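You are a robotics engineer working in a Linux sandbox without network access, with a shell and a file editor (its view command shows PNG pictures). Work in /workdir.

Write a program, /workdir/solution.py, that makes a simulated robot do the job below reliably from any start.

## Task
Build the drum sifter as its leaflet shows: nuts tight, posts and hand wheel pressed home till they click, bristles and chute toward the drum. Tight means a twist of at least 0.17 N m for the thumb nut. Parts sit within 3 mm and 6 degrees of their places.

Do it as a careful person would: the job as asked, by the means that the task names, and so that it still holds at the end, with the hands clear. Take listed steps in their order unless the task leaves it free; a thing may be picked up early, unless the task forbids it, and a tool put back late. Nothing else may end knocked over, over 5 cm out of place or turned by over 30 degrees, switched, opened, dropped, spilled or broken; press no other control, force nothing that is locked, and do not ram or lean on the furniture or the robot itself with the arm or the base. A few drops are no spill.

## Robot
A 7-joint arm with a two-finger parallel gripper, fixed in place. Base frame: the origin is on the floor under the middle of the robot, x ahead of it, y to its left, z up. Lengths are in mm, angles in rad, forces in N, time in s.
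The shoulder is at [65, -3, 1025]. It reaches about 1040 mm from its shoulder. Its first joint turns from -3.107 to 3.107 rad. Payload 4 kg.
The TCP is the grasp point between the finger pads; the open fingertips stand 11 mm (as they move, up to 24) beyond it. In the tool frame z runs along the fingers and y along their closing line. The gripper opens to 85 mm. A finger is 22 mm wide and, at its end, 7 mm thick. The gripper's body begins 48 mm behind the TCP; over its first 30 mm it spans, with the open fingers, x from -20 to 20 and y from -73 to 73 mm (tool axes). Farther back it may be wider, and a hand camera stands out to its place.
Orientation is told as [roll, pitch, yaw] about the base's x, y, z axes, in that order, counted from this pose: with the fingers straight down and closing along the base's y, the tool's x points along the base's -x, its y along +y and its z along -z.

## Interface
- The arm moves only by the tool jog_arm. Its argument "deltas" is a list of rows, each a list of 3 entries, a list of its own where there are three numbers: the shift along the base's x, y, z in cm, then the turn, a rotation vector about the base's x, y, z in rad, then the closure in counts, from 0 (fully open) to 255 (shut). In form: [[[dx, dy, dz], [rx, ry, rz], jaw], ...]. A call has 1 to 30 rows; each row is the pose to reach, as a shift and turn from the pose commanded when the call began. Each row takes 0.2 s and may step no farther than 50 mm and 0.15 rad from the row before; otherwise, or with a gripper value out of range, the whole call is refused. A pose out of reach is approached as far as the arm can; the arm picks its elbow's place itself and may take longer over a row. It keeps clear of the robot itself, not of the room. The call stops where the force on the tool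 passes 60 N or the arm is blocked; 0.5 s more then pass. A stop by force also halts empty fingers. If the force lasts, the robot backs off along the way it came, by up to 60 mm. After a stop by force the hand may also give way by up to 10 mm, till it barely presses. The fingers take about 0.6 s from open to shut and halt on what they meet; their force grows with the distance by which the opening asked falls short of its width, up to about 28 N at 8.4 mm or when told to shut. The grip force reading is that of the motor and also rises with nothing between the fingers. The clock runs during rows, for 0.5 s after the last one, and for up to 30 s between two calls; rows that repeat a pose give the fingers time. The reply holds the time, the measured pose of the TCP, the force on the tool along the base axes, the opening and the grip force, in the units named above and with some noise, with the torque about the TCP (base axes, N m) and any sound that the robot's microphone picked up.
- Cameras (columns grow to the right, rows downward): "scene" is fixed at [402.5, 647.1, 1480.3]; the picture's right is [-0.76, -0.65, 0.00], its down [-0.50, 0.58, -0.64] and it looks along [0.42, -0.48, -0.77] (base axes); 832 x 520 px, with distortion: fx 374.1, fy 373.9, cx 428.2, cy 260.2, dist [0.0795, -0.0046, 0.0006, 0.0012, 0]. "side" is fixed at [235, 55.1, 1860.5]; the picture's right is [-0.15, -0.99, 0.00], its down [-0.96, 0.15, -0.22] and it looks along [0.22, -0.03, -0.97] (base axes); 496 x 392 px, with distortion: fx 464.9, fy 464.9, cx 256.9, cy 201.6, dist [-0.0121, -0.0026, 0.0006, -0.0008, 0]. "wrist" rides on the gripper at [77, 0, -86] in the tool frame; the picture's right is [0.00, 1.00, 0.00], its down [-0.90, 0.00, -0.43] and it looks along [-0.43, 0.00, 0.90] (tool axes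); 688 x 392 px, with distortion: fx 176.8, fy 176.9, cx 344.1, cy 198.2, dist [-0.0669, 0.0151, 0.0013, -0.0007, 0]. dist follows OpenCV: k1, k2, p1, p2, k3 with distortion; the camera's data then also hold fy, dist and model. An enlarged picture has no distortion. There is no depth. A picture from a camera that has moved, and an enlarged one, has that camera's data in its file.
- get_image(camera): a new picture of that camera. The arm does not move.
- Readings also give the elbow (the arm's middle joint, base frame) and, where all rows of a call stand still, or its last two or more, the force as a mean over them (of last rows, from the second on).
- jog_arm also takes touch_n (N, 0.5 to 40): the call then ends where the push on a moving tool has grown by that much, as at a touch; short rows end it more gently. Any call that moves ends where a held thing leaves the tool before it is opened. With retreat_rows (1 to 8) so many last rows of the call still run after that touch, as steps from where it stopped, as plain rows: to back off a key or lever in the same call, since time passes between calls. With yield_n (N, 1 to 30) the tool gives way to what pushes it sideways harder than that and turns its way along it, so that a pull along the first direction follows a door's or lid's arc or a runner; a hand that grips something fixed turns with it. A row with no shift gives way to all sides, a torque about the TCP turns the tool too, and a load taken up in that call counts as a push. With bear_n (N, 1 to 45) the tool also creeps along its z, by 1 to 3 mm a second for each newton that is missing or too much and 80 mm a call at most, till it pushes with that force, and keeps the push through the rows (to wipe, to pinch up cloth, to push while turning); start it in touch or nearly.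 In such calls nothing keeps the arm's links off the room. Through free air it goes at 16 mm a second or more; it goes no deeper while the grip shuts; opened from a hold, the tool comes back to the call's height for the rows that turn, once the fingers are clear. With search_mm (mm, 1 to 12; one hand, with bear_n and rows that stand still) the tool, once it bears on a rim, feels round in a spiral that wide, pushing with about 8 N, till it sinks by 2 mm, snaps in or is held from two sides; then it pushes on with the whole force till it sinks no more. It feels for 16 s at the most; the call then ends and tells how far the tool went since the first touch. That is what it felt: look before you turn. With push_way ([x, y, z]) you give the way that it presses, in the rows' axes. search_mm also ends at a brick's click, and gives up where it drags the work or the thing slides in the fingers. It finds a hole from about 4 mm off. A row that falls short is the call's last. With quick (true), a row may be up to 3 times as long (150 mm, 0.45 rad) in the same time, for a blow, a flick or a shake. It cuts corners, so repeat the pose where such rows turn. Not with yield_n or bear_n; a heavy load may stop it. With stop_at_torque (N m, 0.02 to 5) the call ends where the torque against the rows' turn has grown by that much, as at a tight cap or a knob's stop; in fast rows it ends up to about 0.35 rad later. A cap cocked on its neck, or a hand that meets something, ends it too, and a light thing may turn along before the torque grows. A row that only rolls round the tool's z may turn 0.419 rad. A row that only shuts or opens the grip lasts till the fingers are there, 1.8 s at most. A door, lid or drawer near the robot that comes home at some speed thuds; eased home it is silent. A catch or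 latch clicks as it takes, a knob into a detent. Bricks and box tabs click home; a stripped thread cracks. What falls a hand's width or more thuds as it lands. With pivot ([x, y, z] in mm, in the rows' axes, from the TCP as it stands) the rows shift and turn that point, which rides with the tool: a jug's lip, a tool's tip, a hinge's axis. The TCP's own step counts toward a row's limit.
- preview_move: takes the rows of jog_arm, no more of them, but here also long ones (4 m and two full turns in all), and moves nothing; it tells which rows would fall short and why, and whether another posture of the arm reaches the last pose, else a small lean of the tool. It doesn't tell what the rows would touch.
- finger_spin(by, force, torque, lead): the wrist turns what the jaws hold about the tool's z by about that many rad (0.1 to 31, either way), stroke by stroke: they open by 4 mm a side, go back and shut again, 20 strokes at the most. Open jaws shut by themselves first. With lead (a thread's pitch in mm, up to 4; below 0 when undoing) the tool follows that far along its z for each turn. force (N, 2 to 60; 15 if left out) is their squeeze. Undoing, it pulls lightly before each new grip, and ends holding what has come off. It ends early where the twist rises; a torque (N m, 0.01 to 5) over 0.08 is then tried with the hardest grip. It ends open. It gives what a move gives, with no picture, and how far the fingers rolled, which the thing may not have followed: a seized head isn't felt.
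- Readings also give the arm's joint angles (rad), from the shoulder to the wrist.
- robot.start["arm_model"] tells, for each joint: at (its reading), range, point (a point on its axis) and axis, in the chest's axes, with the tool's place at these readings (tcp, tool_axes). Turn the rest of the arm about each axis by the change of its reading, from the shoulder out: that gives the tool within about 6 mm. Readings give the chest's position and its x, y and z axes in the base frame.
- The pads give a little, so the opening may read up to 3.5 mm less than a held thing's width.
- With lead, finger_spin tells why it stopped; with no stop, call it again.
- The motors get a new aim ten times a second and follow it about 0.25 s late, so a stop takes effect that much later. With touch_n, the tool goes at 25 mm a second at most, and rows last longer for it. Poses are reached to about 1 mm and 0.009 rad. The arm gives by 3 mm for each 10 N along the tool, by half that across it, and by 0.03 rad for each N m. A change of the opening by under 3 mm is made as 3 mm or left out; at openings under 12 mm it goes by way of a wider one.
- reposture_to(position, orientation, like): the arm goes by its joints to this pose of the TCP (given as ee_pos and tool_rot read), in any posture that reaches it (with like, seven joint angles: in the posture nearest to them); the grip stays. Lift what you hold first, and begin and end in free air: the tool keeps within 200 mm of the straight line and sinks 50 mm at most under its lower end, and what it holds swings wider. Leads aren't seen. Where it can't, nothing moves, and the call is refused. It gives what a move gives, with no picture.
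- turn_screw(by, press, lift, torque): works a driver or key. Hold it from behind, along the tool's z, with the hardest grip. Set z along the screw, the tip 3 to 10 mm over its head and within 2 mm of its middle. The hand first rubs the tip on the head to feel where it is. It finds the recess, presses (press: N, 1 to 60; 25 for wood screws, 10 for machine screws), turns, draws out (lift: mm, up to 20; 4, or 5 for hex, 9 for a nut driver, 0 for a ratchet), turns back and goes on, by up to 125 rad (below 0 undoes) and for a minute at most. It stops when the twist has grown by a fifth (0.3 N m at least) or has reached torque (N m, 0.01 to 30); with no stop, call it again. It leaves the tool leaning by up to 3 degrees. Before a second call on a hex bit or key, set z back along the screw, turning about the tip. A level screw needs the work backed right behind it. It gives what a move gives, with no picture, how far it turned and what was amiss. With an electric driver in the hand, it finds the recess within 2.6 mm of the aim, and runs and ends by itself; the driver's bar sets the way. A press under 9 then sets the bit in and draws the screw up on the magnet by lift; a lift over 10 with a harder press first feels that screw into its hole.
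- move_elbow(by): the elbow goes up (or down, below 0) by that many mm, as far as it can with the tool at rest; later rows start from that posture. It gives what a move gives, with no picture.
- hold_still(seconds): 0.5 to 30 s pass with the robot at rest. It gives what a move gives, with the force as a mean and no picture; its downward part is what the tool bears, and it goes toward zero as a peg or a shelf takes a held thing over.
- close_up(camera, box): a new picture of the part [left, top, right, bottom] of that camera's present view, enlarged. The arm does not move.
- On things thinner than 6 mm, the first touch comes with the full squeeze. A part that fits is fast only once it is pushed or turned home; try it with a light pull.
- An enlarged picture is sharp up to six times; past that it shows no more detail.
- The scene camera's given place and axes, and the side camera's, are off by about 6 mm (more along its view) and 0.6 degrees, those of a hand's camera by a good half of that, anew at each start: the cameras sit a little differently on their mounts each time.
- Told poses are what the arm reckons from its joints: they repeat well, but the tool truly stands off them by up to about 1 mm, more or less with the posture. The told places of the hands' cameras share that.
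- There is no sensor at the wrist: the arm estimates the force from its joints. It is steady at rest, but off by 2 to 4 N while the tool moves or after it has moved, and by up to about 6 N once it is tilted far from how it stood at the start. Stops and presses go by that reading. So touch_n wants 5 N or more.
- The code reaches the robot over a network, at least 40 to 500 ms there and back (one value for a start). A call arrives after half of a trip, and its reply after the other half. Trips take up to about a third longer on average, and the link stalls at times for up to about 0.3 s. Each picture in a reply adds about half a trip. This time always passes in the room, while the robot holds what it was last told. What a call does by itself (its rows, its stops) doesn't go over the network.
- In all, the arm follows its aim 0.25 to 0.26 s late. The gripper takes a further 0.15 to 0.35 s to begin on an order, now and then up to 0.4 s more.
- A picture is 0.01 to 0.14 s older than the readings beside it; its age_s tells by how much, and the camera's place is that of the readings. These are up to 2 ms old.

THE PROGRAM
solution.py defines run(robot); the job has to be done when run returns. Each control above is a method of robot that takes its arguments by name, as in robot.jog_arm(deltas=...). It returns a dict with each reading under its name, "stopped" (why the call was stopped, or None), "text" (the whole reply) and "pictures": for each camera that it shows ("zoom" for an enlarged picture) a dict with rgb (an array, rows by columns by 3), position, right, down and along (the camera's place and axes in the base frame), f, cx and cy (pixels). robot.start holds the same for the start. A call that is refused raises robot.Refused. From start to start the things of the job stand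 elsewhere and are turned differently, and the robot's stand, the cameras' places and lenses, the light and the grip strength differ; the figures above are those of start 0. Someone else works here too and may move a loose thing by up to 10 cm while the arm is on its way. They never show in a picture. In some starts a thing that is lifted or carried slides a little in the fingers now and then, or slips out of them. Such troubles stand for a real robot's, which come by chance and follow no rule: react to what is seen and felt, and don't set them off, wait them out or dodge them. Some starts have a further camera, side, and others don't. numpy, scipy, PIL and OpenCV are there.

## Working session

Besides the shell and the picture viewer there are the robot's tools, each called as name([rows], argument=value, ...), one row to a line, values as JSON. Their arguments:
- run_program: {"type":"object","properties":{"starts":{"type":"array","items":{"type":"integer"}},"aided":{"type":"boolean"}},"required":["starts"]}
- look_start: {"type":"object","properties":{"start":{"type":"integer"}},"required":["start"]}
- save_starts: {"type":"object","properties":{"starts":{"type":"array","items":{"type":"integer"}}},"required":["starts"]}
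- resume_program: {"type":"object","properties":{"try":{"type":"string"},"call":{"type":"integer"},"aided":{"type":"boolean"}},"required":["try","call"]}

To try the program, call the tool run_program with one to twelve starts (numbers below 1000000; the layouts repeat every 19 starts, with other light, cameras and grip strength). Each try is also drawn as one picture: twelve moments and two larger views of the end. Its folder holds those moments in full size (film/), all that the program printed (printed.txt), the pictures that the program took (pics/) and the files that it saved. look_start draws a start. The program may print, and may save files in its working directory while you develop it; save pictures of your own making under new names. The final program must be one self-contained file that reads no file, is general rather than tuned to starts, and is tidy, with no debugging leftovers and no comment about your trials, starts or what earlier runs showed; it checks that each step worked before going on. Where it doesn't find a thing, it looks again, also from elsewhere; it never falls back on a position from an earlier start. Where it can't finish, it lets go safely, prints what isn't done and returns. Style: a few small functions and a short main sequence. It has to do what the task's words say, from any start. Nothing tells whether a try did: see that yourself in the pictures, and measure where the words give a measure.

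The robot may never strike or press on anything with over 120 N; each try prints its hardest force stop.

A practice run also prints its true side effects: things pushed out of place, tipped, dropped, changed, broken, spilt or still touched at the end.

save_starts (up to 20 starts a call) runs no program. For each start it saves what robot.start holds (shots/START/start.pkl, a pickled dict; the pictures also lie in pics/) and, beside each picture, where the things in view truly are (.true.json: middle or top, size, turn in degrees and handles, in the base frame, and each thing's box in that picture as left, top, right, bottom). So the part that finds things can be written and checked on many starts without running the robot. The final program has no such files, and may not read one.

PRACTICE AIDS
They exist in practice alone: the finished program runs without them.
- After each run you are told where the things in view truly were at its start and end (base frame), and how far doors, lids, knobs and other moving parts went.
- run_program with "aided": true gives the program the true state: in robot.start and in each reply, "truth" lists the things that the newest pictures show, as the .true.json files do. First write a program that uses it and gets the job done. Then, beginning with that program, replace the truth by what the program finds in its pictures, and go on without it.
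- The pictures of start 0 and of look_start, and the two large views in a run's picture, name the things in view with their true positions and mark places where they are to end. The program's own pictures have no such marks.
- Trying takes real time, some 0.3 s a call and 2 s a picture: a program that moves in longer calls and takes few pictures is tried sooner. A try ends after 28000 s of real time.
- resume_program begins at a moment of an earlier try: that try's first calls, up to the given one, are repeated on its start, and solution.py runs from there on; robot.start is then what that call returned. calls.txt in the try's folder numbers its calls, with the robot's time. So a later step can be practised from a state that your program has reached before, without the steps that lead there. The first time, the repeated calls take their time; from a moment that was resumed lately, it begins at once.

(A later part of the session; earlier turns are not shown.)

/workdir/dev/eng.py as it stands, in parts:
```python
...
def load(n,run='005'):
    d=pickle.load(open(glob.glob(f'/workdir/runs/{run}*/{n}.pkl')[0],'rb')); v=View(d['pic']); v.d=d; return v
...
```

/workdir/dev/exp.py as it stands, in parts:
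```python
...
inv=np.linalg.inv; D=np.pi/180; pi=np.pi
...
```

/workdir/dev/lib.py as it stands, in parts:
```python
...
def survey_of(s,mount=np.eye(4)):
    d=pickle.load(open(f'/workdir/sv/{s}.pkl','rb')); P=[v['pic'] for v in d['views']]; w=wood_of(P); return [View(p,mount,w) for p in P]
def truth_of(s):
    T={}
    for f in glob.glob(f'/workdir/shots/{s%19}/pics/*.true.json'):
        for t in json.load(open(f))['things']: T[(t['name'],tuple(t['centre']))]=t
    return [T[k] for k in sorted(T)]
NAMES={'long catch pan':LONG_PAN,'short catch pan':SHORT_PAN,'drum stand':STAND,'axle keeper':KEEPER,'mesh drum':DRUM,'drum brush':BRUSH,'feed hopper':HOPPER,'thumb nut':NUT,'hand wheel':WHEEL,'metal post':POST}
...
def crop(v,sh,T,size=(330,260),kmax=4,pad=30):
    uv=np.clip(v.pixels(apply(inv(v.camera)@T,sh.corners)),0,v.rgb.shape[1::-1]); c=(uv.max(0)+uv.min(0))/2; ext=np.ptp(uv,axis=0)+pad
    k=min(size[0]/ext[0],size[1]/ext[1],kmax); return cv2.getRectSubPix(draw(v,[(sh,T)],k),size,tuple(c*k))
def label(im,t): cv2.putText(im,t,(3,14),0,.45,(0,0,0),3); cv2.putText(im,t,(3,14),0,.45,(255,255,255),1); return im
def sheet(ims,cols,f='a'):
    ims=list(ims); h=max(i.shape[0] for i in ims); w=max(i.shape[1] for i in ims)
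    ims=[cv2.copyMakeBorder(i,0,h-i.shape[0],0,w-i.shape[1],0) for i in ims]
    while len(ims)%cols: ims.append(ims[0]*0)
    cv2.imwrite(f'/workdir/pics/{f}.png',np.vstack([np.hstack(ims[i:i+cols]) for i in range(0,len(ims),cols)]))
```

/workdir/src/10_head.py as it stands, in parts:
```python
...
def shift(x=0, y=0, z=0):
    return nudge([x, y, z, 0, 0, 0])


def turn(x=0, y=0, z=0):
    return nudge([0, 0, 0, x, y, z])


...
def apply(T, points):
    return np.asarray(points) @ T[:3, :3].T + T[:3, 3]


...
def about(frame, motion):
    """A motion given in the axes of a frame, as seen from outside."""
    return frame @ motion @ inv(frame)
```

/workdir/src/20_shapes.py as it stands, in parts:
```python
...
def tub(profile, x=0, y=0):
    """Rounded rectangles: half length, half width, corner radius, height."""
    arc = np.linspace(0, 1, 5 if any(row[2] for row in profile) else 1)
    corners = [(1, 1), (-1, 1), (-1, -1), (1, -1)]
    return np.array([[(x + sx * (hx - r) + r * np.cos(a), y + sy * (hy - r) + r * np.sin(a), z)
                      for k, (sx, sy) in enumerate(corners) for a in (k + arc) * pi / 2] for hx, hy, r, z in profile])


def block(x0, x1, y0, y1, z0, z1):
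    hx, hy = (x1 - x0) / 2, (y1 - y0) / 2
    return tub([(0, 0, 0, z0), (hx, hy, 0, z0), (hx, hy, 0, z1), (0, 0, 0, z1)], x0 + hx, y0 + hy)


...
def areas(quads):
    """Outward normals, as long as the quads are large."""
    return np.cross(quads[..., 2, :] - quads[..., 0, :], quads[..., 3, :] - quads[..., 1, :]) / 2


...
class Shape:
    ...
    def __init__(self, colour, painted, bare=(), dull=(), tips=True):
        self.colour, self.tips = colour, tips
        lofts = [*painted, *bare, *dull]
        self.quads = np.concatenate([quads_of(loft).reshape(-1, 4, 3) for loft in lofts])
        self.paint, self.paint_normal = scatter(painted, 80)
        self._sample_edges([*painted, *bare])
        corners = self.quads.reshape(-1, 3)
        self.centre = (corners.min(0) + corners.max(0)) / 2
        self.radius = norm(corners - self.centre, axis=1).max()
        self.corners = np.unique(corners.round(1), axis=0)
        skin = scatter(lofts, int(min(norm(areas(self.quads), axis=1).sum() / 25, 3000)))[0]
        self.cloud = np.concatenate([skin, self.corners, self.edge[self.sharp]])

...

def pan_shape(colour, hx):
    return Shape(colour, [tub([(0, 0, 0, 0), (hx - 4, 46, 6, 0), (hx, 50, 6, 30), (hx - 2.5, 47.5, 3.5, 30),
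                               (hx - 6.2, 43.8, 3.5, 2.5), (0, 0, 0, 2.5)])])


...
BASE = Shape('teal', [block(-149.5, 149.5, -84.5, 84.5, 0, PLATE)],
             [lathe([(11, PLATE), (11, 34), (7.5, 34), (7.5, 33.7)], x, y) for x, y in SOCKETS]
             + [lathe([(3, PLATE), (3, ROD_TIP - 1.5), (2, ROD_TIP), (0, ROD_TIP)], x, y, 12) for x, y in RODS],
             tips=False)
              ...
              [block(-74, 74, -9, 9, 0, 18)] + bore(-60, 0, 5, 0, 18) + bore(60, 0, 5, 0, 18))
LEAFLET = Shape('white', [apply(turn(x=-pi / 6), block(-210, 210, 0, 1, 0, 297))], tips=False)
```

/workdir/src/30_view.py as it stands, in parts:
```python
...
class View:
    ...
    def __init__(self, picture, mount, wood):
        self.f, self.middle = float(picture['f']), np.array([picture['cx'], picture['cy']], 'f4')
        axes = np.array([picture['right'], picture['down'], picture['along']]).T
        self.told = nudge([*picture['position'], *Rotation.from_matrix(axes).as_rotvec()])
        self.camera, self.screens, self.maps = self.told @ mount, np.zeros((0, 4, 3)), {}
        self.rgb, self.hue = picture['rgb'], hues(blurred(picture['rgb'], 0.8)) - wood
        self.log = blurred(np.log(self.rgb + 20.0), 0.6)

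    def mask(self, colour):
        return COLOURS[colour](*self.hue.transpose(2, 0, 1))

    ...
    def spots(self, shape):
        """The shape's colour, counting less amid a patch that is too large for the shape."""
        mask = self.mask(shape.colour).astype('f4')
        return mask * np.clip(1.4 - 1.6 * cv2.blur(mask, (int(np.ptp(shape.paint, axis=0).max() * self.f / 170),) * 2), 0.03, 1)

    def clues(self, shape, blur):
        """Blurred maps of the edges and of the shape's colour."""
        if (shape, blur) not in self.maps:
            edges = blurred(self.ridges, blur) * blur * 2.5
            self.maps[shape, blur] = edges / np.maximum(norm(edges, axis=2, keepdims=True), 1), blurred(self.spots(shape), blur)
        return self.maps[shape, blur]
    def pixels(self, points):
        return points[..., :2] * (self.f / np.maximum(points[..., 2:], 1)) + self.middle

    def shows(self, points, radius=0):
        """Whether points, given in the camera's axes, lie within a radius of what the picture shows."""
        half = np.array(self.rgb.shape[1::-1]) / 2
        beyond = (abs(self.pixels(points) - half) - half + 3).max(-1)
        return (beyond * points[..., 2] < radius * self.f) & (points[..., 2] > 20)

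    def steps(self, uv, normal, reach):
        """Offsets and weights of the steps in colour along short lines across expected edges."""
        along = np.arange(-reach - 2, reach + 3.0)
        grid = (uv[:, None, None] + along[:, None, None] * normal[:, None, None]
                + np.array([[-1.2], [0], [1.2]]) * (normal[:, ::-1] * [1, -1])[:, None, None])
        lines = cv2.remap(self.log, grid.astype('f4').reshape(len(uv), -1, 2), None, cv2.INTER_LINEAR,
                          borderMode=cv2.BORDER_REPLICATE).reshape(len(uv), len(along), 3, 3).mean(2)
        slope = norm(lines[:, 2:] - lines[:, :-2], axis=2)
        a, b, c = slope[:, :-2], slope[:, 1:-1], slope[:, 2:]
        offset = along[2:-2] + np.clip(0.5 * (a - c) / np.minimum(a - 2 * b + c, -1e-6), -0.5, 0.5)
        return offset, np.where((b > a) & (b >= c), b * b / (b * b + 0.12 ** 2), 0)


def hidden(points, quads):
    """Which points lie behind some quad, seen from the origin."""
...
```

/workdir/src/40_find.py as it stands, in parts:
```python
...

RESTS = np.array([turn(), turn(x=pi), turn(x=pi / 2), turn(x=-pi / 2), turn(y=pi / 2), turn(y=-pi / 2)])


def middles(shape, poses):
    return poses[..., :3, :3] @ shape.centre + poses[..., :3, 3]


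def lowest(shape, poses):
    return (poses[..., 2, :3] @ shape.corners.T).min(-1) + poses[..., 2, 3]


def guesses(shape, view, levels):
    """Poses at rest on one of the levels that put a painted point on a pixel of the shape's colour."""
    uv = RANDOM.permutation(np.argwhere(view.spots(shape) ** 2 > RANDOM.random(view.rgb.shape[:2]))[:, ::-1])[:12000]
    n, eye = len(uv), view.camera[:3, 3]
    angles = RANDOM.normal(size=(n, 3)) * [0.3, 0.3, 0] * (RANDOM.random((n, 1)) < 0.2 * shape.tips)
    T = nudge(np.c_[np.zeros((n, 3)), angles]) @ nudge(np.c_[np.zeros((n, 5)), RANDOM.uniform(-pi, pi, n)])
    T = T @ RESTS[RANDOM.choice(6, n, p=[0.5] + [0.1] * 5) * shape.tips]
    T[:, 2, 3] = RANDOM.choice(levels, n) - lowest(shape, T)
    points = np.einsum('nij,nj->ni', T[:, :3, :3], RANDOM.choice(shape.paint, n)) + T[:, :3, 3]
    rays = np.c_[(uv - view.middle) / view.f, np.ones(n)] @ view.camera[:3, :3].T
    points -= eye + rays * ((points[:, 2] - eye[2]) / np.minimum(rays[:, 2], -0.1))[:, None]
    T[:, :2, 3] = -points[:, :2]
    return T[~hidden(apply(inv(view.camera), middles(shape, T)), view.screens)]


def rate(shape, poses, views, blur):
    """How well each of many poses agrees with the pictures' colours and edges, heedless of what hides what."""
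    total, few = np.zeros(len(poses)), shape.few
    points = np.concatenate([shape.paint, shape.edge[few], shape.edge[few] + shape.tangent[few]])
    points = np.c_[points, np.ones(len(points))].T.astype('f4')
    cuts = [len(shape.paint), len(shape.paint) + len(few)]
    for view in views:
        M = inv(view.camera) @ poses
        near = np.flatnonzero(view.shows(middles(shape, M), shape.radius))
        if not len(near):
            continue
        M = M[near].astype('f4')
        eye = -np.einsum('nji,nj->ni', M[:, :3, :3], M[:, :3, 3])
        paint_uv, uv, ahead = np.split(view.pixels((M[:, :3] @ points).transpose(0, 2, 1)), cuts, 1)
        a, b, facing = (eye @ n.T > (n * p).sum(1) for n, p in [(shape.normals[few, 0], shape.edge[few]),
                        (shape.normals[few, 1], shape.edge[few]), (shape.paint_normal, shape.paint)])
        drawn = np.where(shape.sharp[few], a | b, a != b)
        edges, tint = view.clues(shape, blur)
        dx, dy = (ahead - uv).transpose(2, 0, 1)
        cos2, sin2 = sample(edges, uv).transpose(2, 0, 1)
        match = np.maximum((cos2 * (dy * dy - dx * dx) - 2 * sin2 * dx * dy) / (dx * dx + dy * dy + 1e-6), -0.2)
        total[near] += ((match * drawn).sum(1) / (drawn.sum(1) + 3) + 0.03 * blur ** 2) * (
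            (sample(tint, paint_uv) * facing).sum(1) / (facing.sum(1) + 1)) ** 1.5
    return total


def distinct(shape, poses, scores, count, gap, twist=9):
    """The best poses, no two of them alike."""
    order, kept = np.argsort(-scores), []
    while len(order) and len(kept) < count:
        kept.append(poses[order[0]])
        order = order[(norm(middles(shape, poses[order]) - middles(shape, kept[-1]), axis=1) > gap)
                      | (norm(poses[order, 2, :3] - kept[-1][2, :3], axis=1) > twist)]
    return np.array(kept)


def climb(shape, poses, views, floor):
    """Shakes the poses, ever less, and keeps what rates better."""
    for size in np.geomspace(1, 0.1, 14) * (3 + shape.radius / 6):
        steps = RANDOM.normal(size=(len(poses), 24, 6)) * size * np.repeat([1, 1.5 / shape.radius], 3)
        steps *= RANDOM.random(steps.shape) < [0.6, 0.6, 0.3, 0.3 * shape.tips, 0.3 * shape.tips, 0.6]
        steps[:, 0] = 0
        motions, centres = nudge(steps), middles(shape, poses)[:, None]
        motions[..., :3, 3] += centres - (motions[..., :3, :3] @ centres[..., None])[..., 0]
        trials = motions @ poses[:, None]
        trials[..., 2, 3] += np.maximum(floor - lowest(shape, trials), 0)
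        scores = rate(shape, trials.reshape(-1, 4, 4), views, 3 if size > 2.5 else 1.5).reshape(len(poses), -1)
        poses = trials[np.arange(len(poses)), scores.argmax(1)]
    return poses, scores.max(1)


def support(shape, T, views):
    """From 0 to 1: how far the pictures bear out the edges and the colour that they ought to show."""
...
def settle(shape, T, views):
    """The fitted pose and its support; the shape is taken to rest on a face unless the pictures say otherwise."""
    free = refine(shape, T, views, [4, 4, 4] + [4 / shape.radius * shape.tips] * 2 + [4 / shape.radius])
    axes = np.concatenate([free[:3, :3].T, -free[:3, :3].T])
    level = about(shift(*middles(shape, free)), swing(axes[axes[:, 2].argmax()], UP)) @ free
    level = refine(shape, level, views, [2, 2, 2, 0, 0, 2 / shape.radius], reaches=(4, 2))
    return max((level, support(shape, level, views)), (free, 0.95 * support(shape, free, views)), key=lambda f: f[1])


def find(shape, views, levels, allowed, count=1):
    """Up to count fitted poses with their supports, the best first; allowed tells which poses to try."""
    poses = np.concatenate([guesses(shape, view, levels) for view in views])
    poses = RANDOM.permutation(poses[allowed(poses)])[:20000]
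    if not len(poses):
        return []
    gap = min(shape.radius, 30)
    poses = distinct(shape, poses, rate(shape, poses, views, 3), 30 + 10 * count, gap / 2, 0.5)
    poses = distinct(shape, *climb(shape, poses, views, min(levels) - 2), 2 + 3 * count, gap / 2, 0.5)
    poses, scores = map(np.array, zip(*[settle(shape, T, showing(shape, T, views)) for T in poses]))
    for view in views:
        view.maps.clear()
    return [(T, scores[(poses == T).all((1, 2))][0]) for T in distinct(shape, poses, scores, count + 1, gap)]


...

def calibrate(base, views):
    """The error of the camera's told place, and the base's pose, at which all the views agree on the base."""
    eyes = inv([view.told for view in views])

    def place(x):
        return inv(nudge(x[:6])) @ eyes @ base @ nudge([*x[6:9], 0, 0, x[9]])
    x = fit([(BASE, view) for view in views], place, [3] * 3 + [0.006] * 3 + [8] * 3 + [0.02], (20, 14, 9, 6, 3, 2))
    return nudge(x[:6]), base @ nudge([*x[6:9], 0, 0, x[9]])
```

```bash
cd /workdir; python3 - <<'E'
p='src/40_find.py'; s=open(p).read()
s=s.replace("    return T[~hidden(apply(inv(view.camera), middles(shape, T)), view.screens)]","    return T[view.bares(shape, T)]")
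s=s.replace('''colours and edges, heedless of what hides what."""
    total, few = np.zeros(len(poses)), shape.few''','''colours and edges."""
    total, count, few = np.zeros(len(poses)), np.zeros(len(poses)), shape.few''')
s=s.replace('''        M = inv(view.camera) @ poses
        near = np.flatnonzero(view.shows(middles(shape, M), shape.radius))
        if not len(near):
            continue
        M = M[near].astype('f4')
''','''        near = view.bares(shape, poses)
        if not near.any():
            continue
        M = (inv(view.camera) @ poses[near]).astype('f4')
''')
s=s.replace("** 1.5\n    return total","** 1.5\n        count += near\n    return total / (count + 2)")
old=s[s.index('def find('):s.index('def calibrate(')]
new='''def find(shape, views, levels, allowed):
    """The best of the allowed poses, and its support."""
    poses = np.concatenate([guesses(shape, view, levels) for view in views])
    poses = RANDOM.permutation(poses[allowed(poses)])[:15000]
    found = [(None, 0)]
    if len(poses):
        poses, scores = climb(shape, distinct(shape, poses, rate(shape, poses, views, 3), 40), views, min(levels) - 2)
        found += [settle(shape, T, views) for T in distinct(shape, poses, scores * allowed(poses), 5)]
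    for view in views:
        view.maps.clear()
    return max(found, key=lambda f: f[1] and f[1] * allowed(f[0][None])[0])


'''
s=s.replace(old,new)
s=s.replace("def distinct(shape, poses, scores, count, gap, twist=9):","def distinct(shape, poses, scores, count):").replace("axis=1) > gap)","axis=1) > shape.radius / 4 + 3)").replace("> twist)","> 0.5)")
s=s.replace('''say otherwise."""
''','''say otherwise."""
    views = [view for view in views if view.shows(middles(shape, inv(view.camera) @ T), shape.radius / 2)]
''')
mid=s[s.index('def middles('):s.index('def lowest(')]; s=s.replace(mid,'')
open(p,'w').write(s)
p='src/20_shapes.py'; s=open(p).read()
s=s.replace("def pan_shape(",mid+"def pan_shape(")
s=s.replace("        self.paint, self.paint_normal =","        self.walls = self.quads[norm(areas(self.quads), axis=1) > 100]\n        self.paint, self.paint_normal =")
open(p,'w').write(s)
p='src/30_view.py'; s=open(p).read()
s=s.replace("    def steps(self",'''    def screen(self, shape, T):
        """Takes note of a thing that may hide others."""
        self.screens = np.concatenate([self.screens, apply(inv(self.camera) @ T, shape.walls)])

    def bares(self, shape, poses):
        """At which of the poses the middle of the shape is in the picture, and behind nothing else."""
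        points = apply(inv(self.camera), middles(shape, poses))
        bare = self.shows(points, shape.radius / 3)
        bare[bare] = ~hidden(points[bare], self.screens)
        return bare

    def steps(self''')
open(p,'w').write(s)
E
cd dev; cat > t8.py <<'E'
from lib import *
cal=pickle.load(open('cal.pkl','rb'))
ORDER=[('mesh drum',1),('drum stand',2),('feed hopper',1),('long catch pan',1),('short catch pan',1),('metal post',4),('drum brush',1),('axle keeper',2),('hand wheel',1),('thumb nut',4)]
for s in map(int,sys.argv[1:]):
    m,B=cal[s]; V=survey_of(s,m); t=time.time(); z=B[2,3]+2
    def screen(sh,T):
        for v in V: v.screen(sh,T)
    screen(BASE,B)
    L,sc=find(LEAFLET,V,[z],lambda T:(norm(T[:,:3,3]-B[:3,3],axis=1)<400)&(T[:,:3,1]@B[:3,1]>.95)); screen(LEAFLET,L)
    line='%d L%.2f %s'%(s,sc,(inv(B)@L)[:2,3].round()); TR=truth_of(s); res=[('BASE',B),('LEAFLET',L)]; k=0
    P=[t for t in TR if t['name']=='metal post']; a,b=sorted([np.array(t['centre']) for t in P],key=lambda c:-c[1]); TR+=[dict(name='metal post',centre=b+(b-a)*k) for k in (1,2)]
    for n,c in ORDER:
        sh=NAMES[n]; got=[]; line+=' |'+n.split()[-1][:4]
        def ok(T):
            c=middles(sh,T); p=apply(inv(B),c); r=(abs(p[:,0])<650)&(abs(p[:,1])<350)
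            for g in got: r&=norm(c-g,axis=1)>20
            return r
        for k in range(c):
            T,sc=find(sh,V,[z,z+9],ok)
            if T is None: line+=' none'; continue
            e=min(norm(middles(sh,T)-t['centre']) for t in TR if t['name']==n); got.append(middles(sh,T))
            line+=' %d'%(sc*100)+('' if e<12 else '!%d'%e); screen(sh,T); res.append((n,T))
            if e>=12:
                vs=sorted([v for v in V if v.bares(sh,T[None])[0] or v.shows(middles(sh,inv(v.camera)@T))],key=lambda v:-support(sh,T,[v]))
                for j,v in enumerate(vs[:1]): cv2.imwrite(f'/tmp/bad_{s}_{n[-4:]}{k}_{j}.png',label(crop(v,sh,T,(240,200),3,60),f'{s} {n} {sc:.2f} z{lowest(sh,T):.0f}'))
    print(line,' t',round(time.time()-t),flush=True)
    pickle.dump(res,open(f'/tmp/found{s}.pkl','wb'))
E
cat > bad.py <<'E'
from lib import *
sheet([cv2.imread(f) for f in sorted(glob.glob('/tmp/bad_*.png'))[:24]],6)
E
rm -f /tmp/bad_*; export OMP_NUM_THREADS=1 OPENBLAS_NUM_THREADS=1; (python3 t8.py 0 1 4 > /tmp/o1 & python3 t8.py 8 14 16 > /tmp/o2; wait); cat /tmp/o1 /tmp/o2; python3 bad.py
```

```text
0 L0.75 [ 87. 158.] |drum 61!24 |stan 68 61 |hopp 68 |pan 63 |pan 69 |post 48 49 22!542 25!481 |brus 35!18 |keep 59 54!451 |whee 50 |nut 76 73 72 67  t 31
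1 L0.71 [ 10. 135.] |drum 51 |stan 52 29!26 |hopp 66 |pan 59 |pan 62 |post 57 52 28!20 21!642 |brus 53 |keep 52!612 52 |whee 44 |nut 73 69 69 62  t 33
4 L0.70 [ 17. 146.] |drum 51 |stan 54 56 |hopp 71 |pan 60 |pan 66 |post 43 41 23!25 21!438 |brus 57 |keep 54 52!436 |whee 44 |nut 74 73 63 47!17  t 32
8 L0.64 [-31. 141.] |drum 46!22 |stan 49 49 |hopp 60 |pan 45 |pan 51 |post 42 48 24!438 27!300 |brus 55 |keep 60 47!292 |whee 46 |nut 70 65 63 54  t 34
14 L0.83 [  0. 153.] |drum 57 |stan 64 36 |hopp 36!41 |pan 62 |pan 68 |post 59 58 55 52 |brus 55 |keep 52!382 47!429 |whee 53 |nut 75 69 69 49!102  t 38
16 L0.72 [-68. 151.] |drum 52 |stan 56 53 |hopp 66 |pan 61 |pan 63 |post 54 52 49 24!460 |brus 55 |keep 47!345 52!323 |whee 47 |nut 70 68 67 58  t 28
```

View /workdir/pics/a.png

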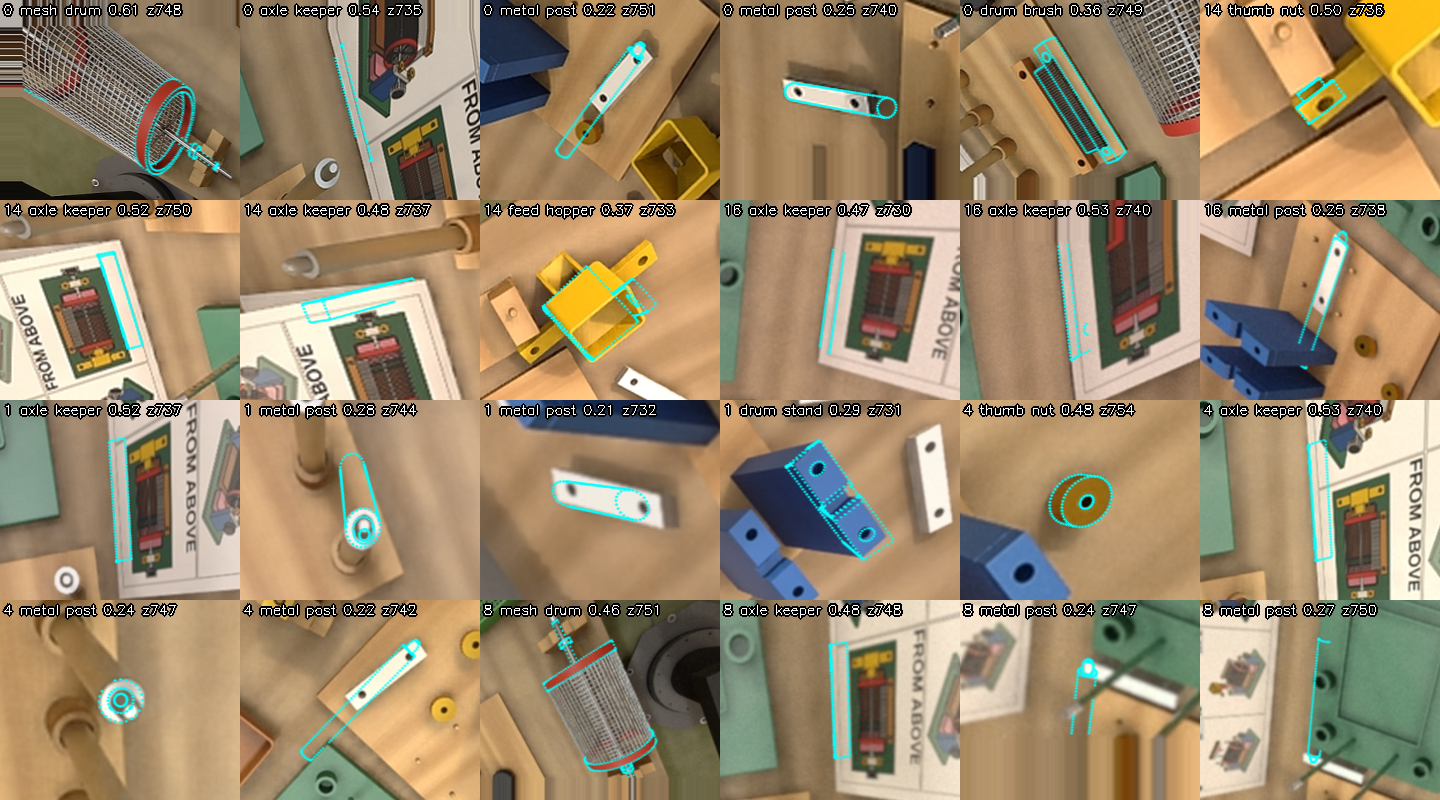

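```bash
cd /workdir; python3 - <<'E'
p='src/40_find.py'; s=open(p).read()
old=s[s.index('def distinct('):s.index('def climb(')]
new='''def distinct(shape, poses, scores, count):
    """The best poses, no two of which look alike."""
    R = poses[:, :3, :3]
    spread = R @ np.cov(shape.edge.T) @ R.transpose(0, 2, 1) / shape.radius
    marks = np.c_[middles(shape, poses), R @ shape.paint.mean(0) + poses[:, :3, 3], spread.reshape(-1, 9)]
    order, kept = np.argsort(-scores), []
    while len(order) and len(kept) < count:
        kept.append(order[0])
        order = order[norm(marks[order] - marks[order[0]], axis=1) > shape.radius / 6 + 1]
    return poses[kept]


'''
s=s.replace(old,new)
old=s[s.index('def find('):s.index('def calibrate(')]
new='''def find(shape, views, levels, allowed):
    """The best of the allowed poses, and its support."""
    poses = np.concatenate([guesses(shape, view, levels) for view in views])
    poses = RANDOM.permutation(poses[allowed(poses)])[:15000]
    if not len(poses):
        return None, 0
    poses, scores = climb(shape, distinct(shape, poses, rate(shape, poses, views, 3), 40), views, min(levels) - 2)
    flips = about(shift(*shape.paint.mean(0)), FLIPS if shape.tips else FLIPS[:4])
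    poses = (distinct(shape, poses, scores * allowed(poses), 6)[:, None] @ flips).reshape(-1, 4, 4)
    poses, scores = climb(shape, distinct(shape, poses, rate(shape, poses, views, 3), 24), views, min(levels) - 2)
    found = [settle(shape, T, views) for T in distinct(shape, poses, scores * allowed(poses), 5)]
    for view in views:
        view.maps.clear()
    return max(((T, score * allowed(T[None])[0]) for T, score in found), key=lambda f: f[1])


'''
s=s.replace(old,new)
s=s.replace("turn(y=-pi / 2)])\n","turn(y=-pi / 2)])\nFLIPS = np.array([turn(z=k * pi / 2) @ rest for rest in RESTS for k in range(4)])\n")
open(p,'w').write(s)
p='src/30_view.py'; s=open(p).read()
s=s.replace("""        mask = self.mask(shape.colour).astype('f4')
""","""        mask = self.mask(shape.colour).astype('f4')
        for other, M in self.things:
            if other.colour in (shape.colour, 'white'):
                points = apply(M, other.cloud)
                if (points[:, 2] > 20).any():
                    hull = cv2.convexHull(self.pixels(points[points[:, 2] > 20]).round().astype('i4'))
                    cv2.polylines(cv2.fillConvexPoly(mask, hull, 0), [hull], True, 0, 5)
""")
s=s.replace("""        self.screens = np.concatenate([self.screens, apply(inv(self.camera) @ T, shape.walls)])""","""        self.things.append((shape, inv(self.camera) @ T))
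        self.screens = np.concatenate([self.screens, apply(self.things[-1][1], shape.walls)])""")
s=s.replace("self.camera, self.screens, self.maps = self.told @ mount, np.zeros((0, 4, 3)), {}","self.camera, self.things, self.screens, self.maps = self.told @ mount, [], np.zeros((0, 4, 3)), {}")
open(p,'w').write(s)
p='dev/t8.py'; s=open(p).read()
s=s.replace("('metal post',4),('drum brush',1),('axle keeper',2),('hand wheel',1),('thumb nut',4)","('drum brush',1),('axle keeper',2),('hand wheel',1),('metal post',4),('thumb nut',4)")
open(p,'w').write(s)
E
cd dev; rm -f /tmp/bad_*; export OMP_NUM_THREADS=1 OPENBLAS_NUM_THREADS=1; (python3 t8.py 0 1 4 6 > /tmp/o1 & python3 t8.py 8 14 16 7 > /tmp/o2; wait); cat /tmp/o1 /tmp/o2; python3 bad.py
```

```text
0 L0.75 [ 87. 158.] |drum 63 |stan 68 60 |hopp 68 |pan 63 |pan 69 |brus 60 |keep 71 69 |whee 50 |post 50 49 41 22!338 |nut 76 72 70 66  t 35
1 L0.71 [ 10. 135.] |drum 49 |stan 53 57 |hopp 66 |pan 59 |pan 61 |brus 53 |keep 59 47!733 |whee 42 |post 57 39!693 41 19!229 |nut 73 70 68 63  t 36
4 L0.70 [ 17. 146.] |drum 51 |stan 54 59 |hopp 71 |pan 60 |pan 66 |brus 57 |keep 66 57!514 |whee 43 |post 48 41 21!351 40 |nut 73 73 65 25!899  t 34
6 L0.62 [  0. 152.] |drum 51 |stan 43 40 |hopp 60 |pan 50 |pan 56 |brus 59 |keep 59 67 |whee 50 |post 55 53 23!368 50 |nut 61 58 54 48  t 38
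8 L0.64 [-31. 141.] |drum 48 |stan 49 50 |hopp 60 |pan 45 |pan 51 |brus 54 |keep 41!43 44 |whee 46 |post 47 43 31!156 22!281 |nut 70 64 62 53  t 40
14 L0.83 [  0. 153.] |drum 57 |stan 64 50 |hopp 66 |pan 62 |pan 67 |brus 55 |keep 68 40!603 |whee 53 |post 57 58 58 55 |nut 75 68 68 70  t 41
16 L0.72 [-68. 151.] |drum 52 |stan 56 49 |hopp 66 |pan 61 |pan 63 |brus 54 |keep 59 68 |whee 47 |post 54 52 55 52 |nut 70 68 67 57  t 32
7 L0.65 [  0. 152.] |drum 58 |stan 62 62 |hopp 65 |pan 60 |pan 62 |brus 66 |keep 71 67 |whee 46 |post 58 50 23!229 24!250 |nut 75 72 65 56  t 36
```

View /workdir/pics/a.png

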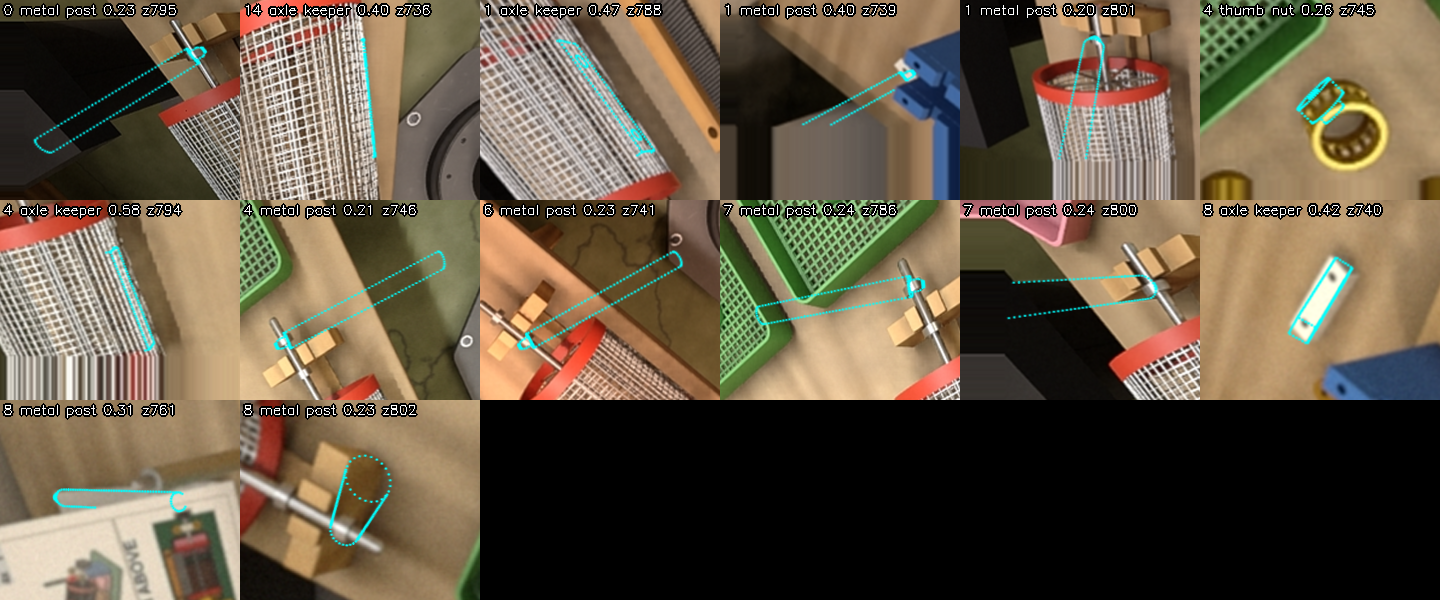

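```bash
cd /workdir; python3 - <<'E'
p='src/30_view.py'; s=open(p).read()
old=s[s.index("        for other, M in self.things:"):s.index("        return mask * np.clip")]
s=s.replace(old,'')
old=s[s.index("    def screen(self"):s.index("    def bares(")]
s=s.replace(old,'''    def screen(self, shape, T):
        """Takes note of a thing that may hide others."""
        self.screens = np.concatenate([self.screens, apply(inv(self.camera) @ T, shape.walls)])

    def erase(self, shape, T):
        """Takes a known thing's colours out, so that it isn't taken for another."""
        quads = apply(inv(self.camera) @ T, shape.quads)
        for quad in self.pixels(quads[(quads[..., 2] > 20).all(1) & self.shows(quads, 100).any(1)]).round().astype('i4'):
            cv2.polylines(cv2.fillConvexPoly(self.hue, quad, (0, 0, 0)), [quad], True, (0, 0, 0), 4)

''')
s=s.replace("self.camera, self.things, self.screens, self.maps = self.told @ mount, [], np.zeros((0, 4, 3)), {}","self.camera, self.screens, self.maps = self.told @ mount, np.zeros((0, 4, 3)), {}")
open(p,'w').write(s)
p='src/20_shapes.py'; s=open(p).read()
s=s.replace("[apply(turn(x=-pi / 6), block(-210, 210, 0, 1, 0, 297))]","[apply(turn(x=-pi / 6), tub([(210, 0.5, 0, z) for z in np.linspace(0, 297, 7)]))]")
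s=s.replace("tub([(210, 0.5, 0, z) for z in np.linspace(0, 297, 7)])","tub([(0, 0, 0, 0), *[(210, 0.5, 0, z) for z in np.linspace(0, 297, 7)], (0, 0, 0, 297)])")
open(p,'w').write(s)
p='src/40_find.py'; s=open(p).read()
s=s.replace("def climb(shape, poses, views, floor):","def climb(shape, poses, views, levels):")
s=s.replace("        trials[..., 2, 3] += np.maximum(floor - lowest(shape, trials), 0)\n","        low = lowest(shape, trials)\n        trials[..., 2, 3] += np.clip(low, min(levels) - 3, max(levels) + 5) - low\n")
s=s.replace("views, min(levels) - 2)","views, levels)")
open(p,'w').write(s)
p='dev/t8.py'; s=open(p).read()
s=s.replace("        for v in V: v.screen(sh,T)","        for v in V:\n            v.screen(sh,T)\n            if sh is not BASE: v.erase(sh,T)")
s=s.replace("            T,sc=find(sh,V,[z,z+9],ok)\n","            T,sc=find(sh,V,[z,z+9],ok)\n")
open(p,'w').write(s)
E
cd dev; rm -f /tmp/bad_*; export OMP_NUM_THREADS=1 OPENBLAS_NUM_THREADS=1; (python3 t8.py 0 1 2 3 4 5 6 7 8 9 > /tmp/o1 & python3 t8.py 10 11 12 13 14 15 16 17 18 > /tmp/o2; wait); cat /tmp/o1 /tmp/o2; python3 bad.py
```

```text
0 L0.48 [ 46. 159.] |drum 63 |stan 68 54 |hopp 68 |pan 63 |pan 69 |brus 61 |keep 72 34!582 |whee 50 |post 52 51 26!147 33!149 |nut 75 72 69 63  t 34
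1 L0.22 [ -1. 134.] |drum 49 |stan 55 59 |hopp 66 |pan 59 |pan 61 |brus 53 |keep 59 56!671 |whee 42 |post 57 47!84 28!122 34!378 |nut 73 69 68 62  t 37
2 L0.63 [  4. 154.] |drum 51 |stan 53 29!16 |hopp 64 |pan 52 |pan 57 |brus 53 |keep 63 55 |whee 44 |post 53 48 45 17!95 |nut 69 70 68 56  t 37
3 L0.48 [-26. 154.] |drum 59 |stan 58 54 |hopp 73 |pan 65 |pan 70 |brus 59 |keep 72 31!482 |whee 51 |post 60 35!104 52 57 |nut 75 70 69 60  t 38
4 L0.24 [ 25. 176.] |drum 51 |stan 54 59 |hopp 71 |pan 60 |pan 66 |brus 57 |keep 44!465 66 |whee 44 |post 28!328 43 23!104 37 |nut 74 72 62 41  t 36
5 L0.39 [-45. 142.] |drum 50 |stan 63 61 |hopp 71 |pan 59 |pan 66 |brus 60 |keep 70 36!204 |whee 51 |post 61 62 59 55 |nut 75 72 70 59  t 37
6 L0.53 [  0. 152.] |drum 52 |stan 43 41 |hopp 60 |pan 49 |pan 57 |brus 59 |keep 66 59 |whee 50 |post 55 53 50 18!330 |nut 60 58 54 46  t 37
7 L0.41 [-58. 154.] |drum 58 |stan 62 62 |hopp 65 |pan 60 |pan 62 |brus 66 |keep 70 61 |whee 46 |post 59 46 26!144 57 |nut 74 67 57 41!635  t 36
8 L0.44 [-38. 142.] |drum 48 |stan 49 50 |hopp 60 |pan 45 |pan 51 |brus 54 |keep 60 46 |whee 47 |post 48 37 19!68 17!112 |nut 70 65 63 52  t 37
9 L0.36 [ -9. 125.] |drum 54 |stan 59 53 |hopp 65 |pan 58 |pan 62 |brus 63 |keep 71 57 |whee 43 |post 57 35!113 17!98 44 |nut 75 70 71 69  t 35
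10 L0.25 [ 13. 187.] |drum 61 |stan 54 47 |hopp 65 |pan 64 |pan 66 |brus 70 |keep 53!526 44!454 |whee 44 |post 61 57 52 45 |nut 77 66 54 51  t 39
11 L0.43 [ 30. 147.] |drum 47 |stan 52 23!13 |hopp 60 |pan 50 |pan 54 |brus 55 |keep 35!134 62 |whee 38 |post 50 46 25!350 47 |nut 65 51 42 37!878  t 35
12 L0.19 [-61. 142.] |drum 53 |stan 60 48 |hopp 66 |pan 60 |pan 60 |brus 61 |keep 68 50!410 |whee 47 |post 56 53 45 20!378 |nut 74 70 63 43!948  t 38
13 L0.21 [ 33. 175.] |drum 54 |stan 54 55 |hopp 66 |pan 52 |pan 58 |brus 57 |keep 48!414 66 |whee 48 |post 49 22!464 42 33!205 |nut 69 66 58 61  t 40
14 L0.15 [235. 163.] |drum 57 |stan 64 49 |hopp 66 |pan 62 |pan 68 |brus 55 |keep 68 41!183 |whee 53 |post 38!68 32!87 24!124 19!141 |nut 75 71 68 70  t 39
15 L0.56 [ 17. 149.] |drum 51 |stan 56 55 |hopp 62 |pan 49 |pan 54 |brus 54 |keep 61 57 |whee 47 |post 52 49 46 18!336 |nut 73 66 65 56  t 37
16 L0.22 [-45. 156.] |drum 52 |stan 56 50 |hopp 66 |pan 61 |pan 63 |brus 54 |keep 40 28!142 |whee 48 |post 56 53 52 52 |nut 70 67 67 57  t 32
17 L0.65 [ 49. 139.] |drum 55 |stan 57 37 |hopp 68 |pan 57 |pan 63 |brus 60 |keep 69 60 |whee 42 |post 53 50 39 36 |nut 76 73 72 55  t 34
18 L0.48 [-54. 149.] |drum 62 |stan 64 54 |hopp 72 |pan 60 |pan 69 |brus 65 |keep 50!461 75 |whee 44 |post 59 55 49 31!706 |nut 76 74 73 66  t 34
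```

View /workdir/pics/a.png

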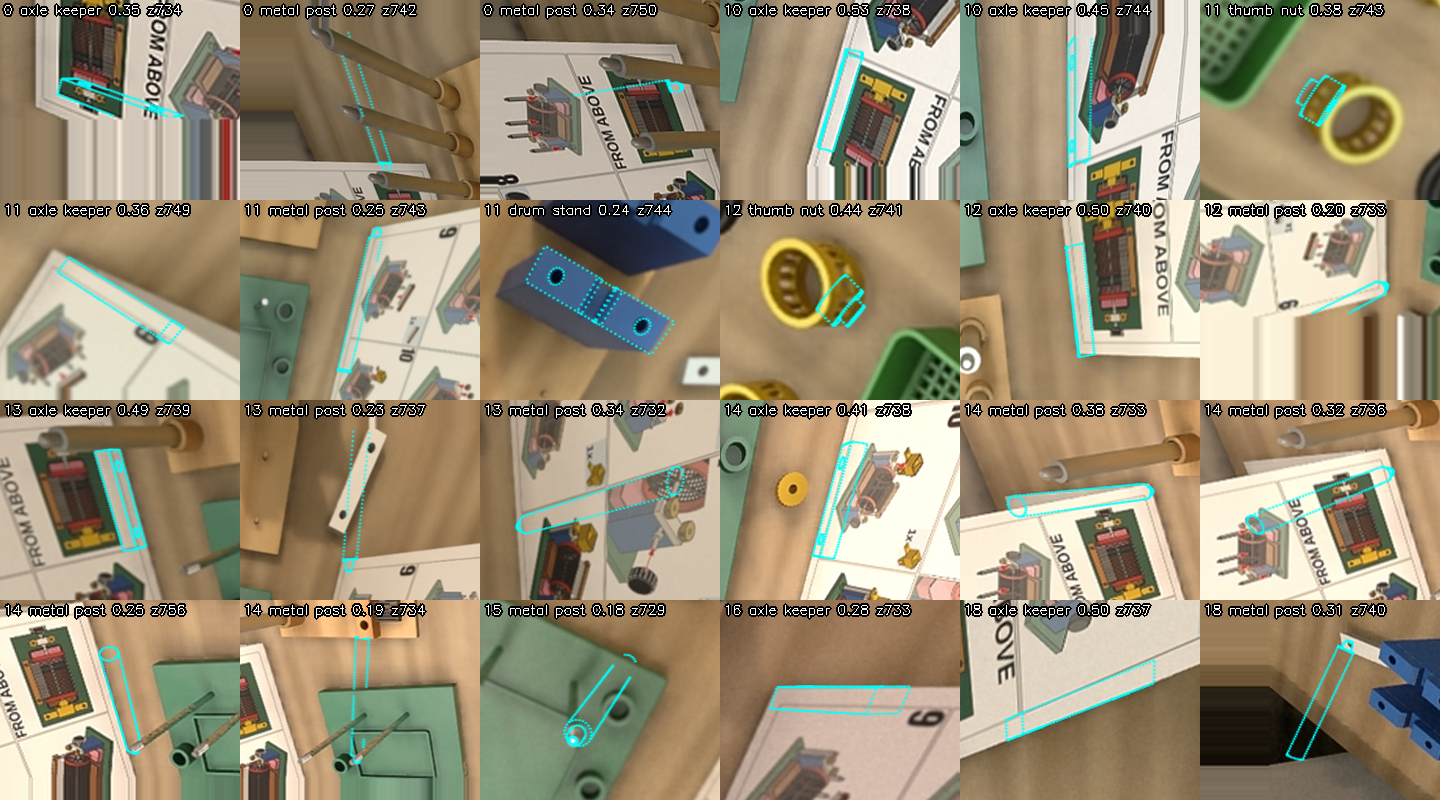

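```bash
cd /workdir/dev; cat > t5.py <<'E'
from lib import *
cal=pickle.load(open('cal.pkl','rb'))
for s,(x,y,a) in {0:(87,158,.3),1:(10,135,-2.3),4:(17,146,0),14:(0,153,0)}.items():
    m,B=cal[s]; V=survey_of(s,m); z=B[2,3]+2
    for v in V: v.screen(BASE,B)
    L=B@shift(x,y,5)@turn(z=a*D); L,sc=settle(LEAFLET,L,V)
    ok=lambda T:(norm(T[:,:3,3]-B[:3,3],axis=1)<400)&(T[:,:3,1]@B[:3,1]>.95)
    P=np.array([L@shift(dx) for dx in (-80,-40,-20,-10,-5,0,5,10,20,40,80)])
    print(s,round(sc,2),(inv(B)@L)[:3,3],rate(LEAFLET,P,V,3),rate(LEAFLET,P,V,1.5))
    P=np.concatenate([guesses(LEAFLET,v,[z]) for v in V]); P=P[ok(P)]; print(len(P),[int(v.bares(LEAFLET,L[None])[0]) for v in V])
    P=distinct(LEAFLET,P,rate(LEAFLET,P,V,3),40); print((inv(B)@P)[:8,:2,3].round().tolist())
    P,sc=climb(LEAFLET,P,V,[z]); o=np.argsort(-sc)[:6]; print((inv(B)@P)[o,:3,3].round().tolist(),sc[o])
E
python3 t5.py
```

```text
0 0.65 [ 87.218 158.143   5.545] [0.038 0.035 0.03  0.03  0.036 0.037 0.032 0.029 0.037 0.041 0.025] [0.019 0.019 0.017 0.017 0.02  0.023 0.017 0.016 0.021 0.024 0.014]
6926 [0, 0, 0, 0, 0, 0, 1, 1, 0, 0, 0, 0, 0, 1, 1, 0, 0, 0, 0]
[[40.0, 156.0], [100.0, 186.0], [126.0, 168.0], [3.0, 159.0], [47.0, 140.0], [57.0, 103.0], [163.0, 135.0], [103.0, 130.0]]
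[[48.0, 129.0, 3.0], [50.0, 132.0, -0.0], [50.0, 132.0, -1.0], [51.0, 132.0, -1.0], [49.0, 132.0, 0.0], [50.0, 132.0, -1.0]] [0.051 0.051 0.05  0.05  0.05  0.05 ]
1 0.6 [  9.602 135.415   5.589] [0.038 0.041 0.036 0.045 0.05  0.049 0.041 0.042 0.055 0.05  0.031] [0.018 0.022 0.019 0.025 0.027 0.03  0.021 0.023 0.032 0.027 0.015]
6748 [0, 0, 0, 0, 0, 1, 1, 0, 0, 0, 0, 0, 0, 0, 1, 1, 0, 0, 0]
[[-3.0, 130.0], [43.0, 143.0], [-39.0, 132.0], [27.0, 187.0], [49.0, 110.0], [17.0, 161.0], [-79.0, 153.0], [-8.0, 93.0]]
[[-43.0, 109.0, 0.0], [-30.0, 107.0, -1.0], [-44.0, 107.0, 2.0], [-38.0, 109.0, -1.0], [-44.0, 114.0, -1.0], [31.0, 146.0, -1.0]] [0.062 0.062 0.062 0.062 0.062 0.062]
4 0.63 [ 16.448 146.448   5.735] [0.028 0.043 0.038 0.038 0.042 0.044 0.042 0.037 0.036 0.039 0.033] [0.014 0.025 0.023 0.023 0.025 0.029 0.024 0.022 0.02  0.022 0.017]
6978 [0, 0, 0, 0, 0, 0, 1, 1, 0, 0, 0, 0, 0, 0, 1, 0, 0, 0, 0]
[[-33.0, 122.0], [28.0, 182.0], [18.0, 147.0], [-16.0, 93.0], [-14.0, 96.0], [9.0, 61.0], [-24.0, 150.0], [9.0, 113.0]]
[[-24.0, 118.0, 7.0], [-24.0, 120.0, 7.0], [-22.0, 121.0, 2.0], [-29.0, 110.0, -0.0], [-21.0, 122.0, -1.0], [-27.0, 115.0, 7.0]] [0.061 0.058 0.058 0.058 0.058 0.057]
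14 0.74 [  0.339 153.345   4.886] [0.018 0.024 0.02  0.024 0.025 0.021 0.017 0.015 0.018 0.028 0.024] [0.009 0.014 0.011 0.013 0.012 0.013 0.008 0.007 0.009 0.013 0.011]
9109 [0, 0, 0, 0, 0, 0, 1, 0, 0, 0, 0, 0, 0, 0, 1, 1, 1, 1, 1]
[[257.0, 62.0], [238.0, 184.0], [272.0, 125.0], [210.0, 159.0], [268.0, 158.0], [285.0, 86.0], [74.0, 158.0], [8.0, 104.0]]
[[74.0, 297.0, -1.0], [17.0, 196.0, -1.0], [224.0, 57.0, -1.0], [149.0, 100.0, -1.0], [228.0, 121.0, 3.0], [296.0, 258.0, -1.0]] [0.133 0.053 0.052 0.05  0.048 0.047]
```

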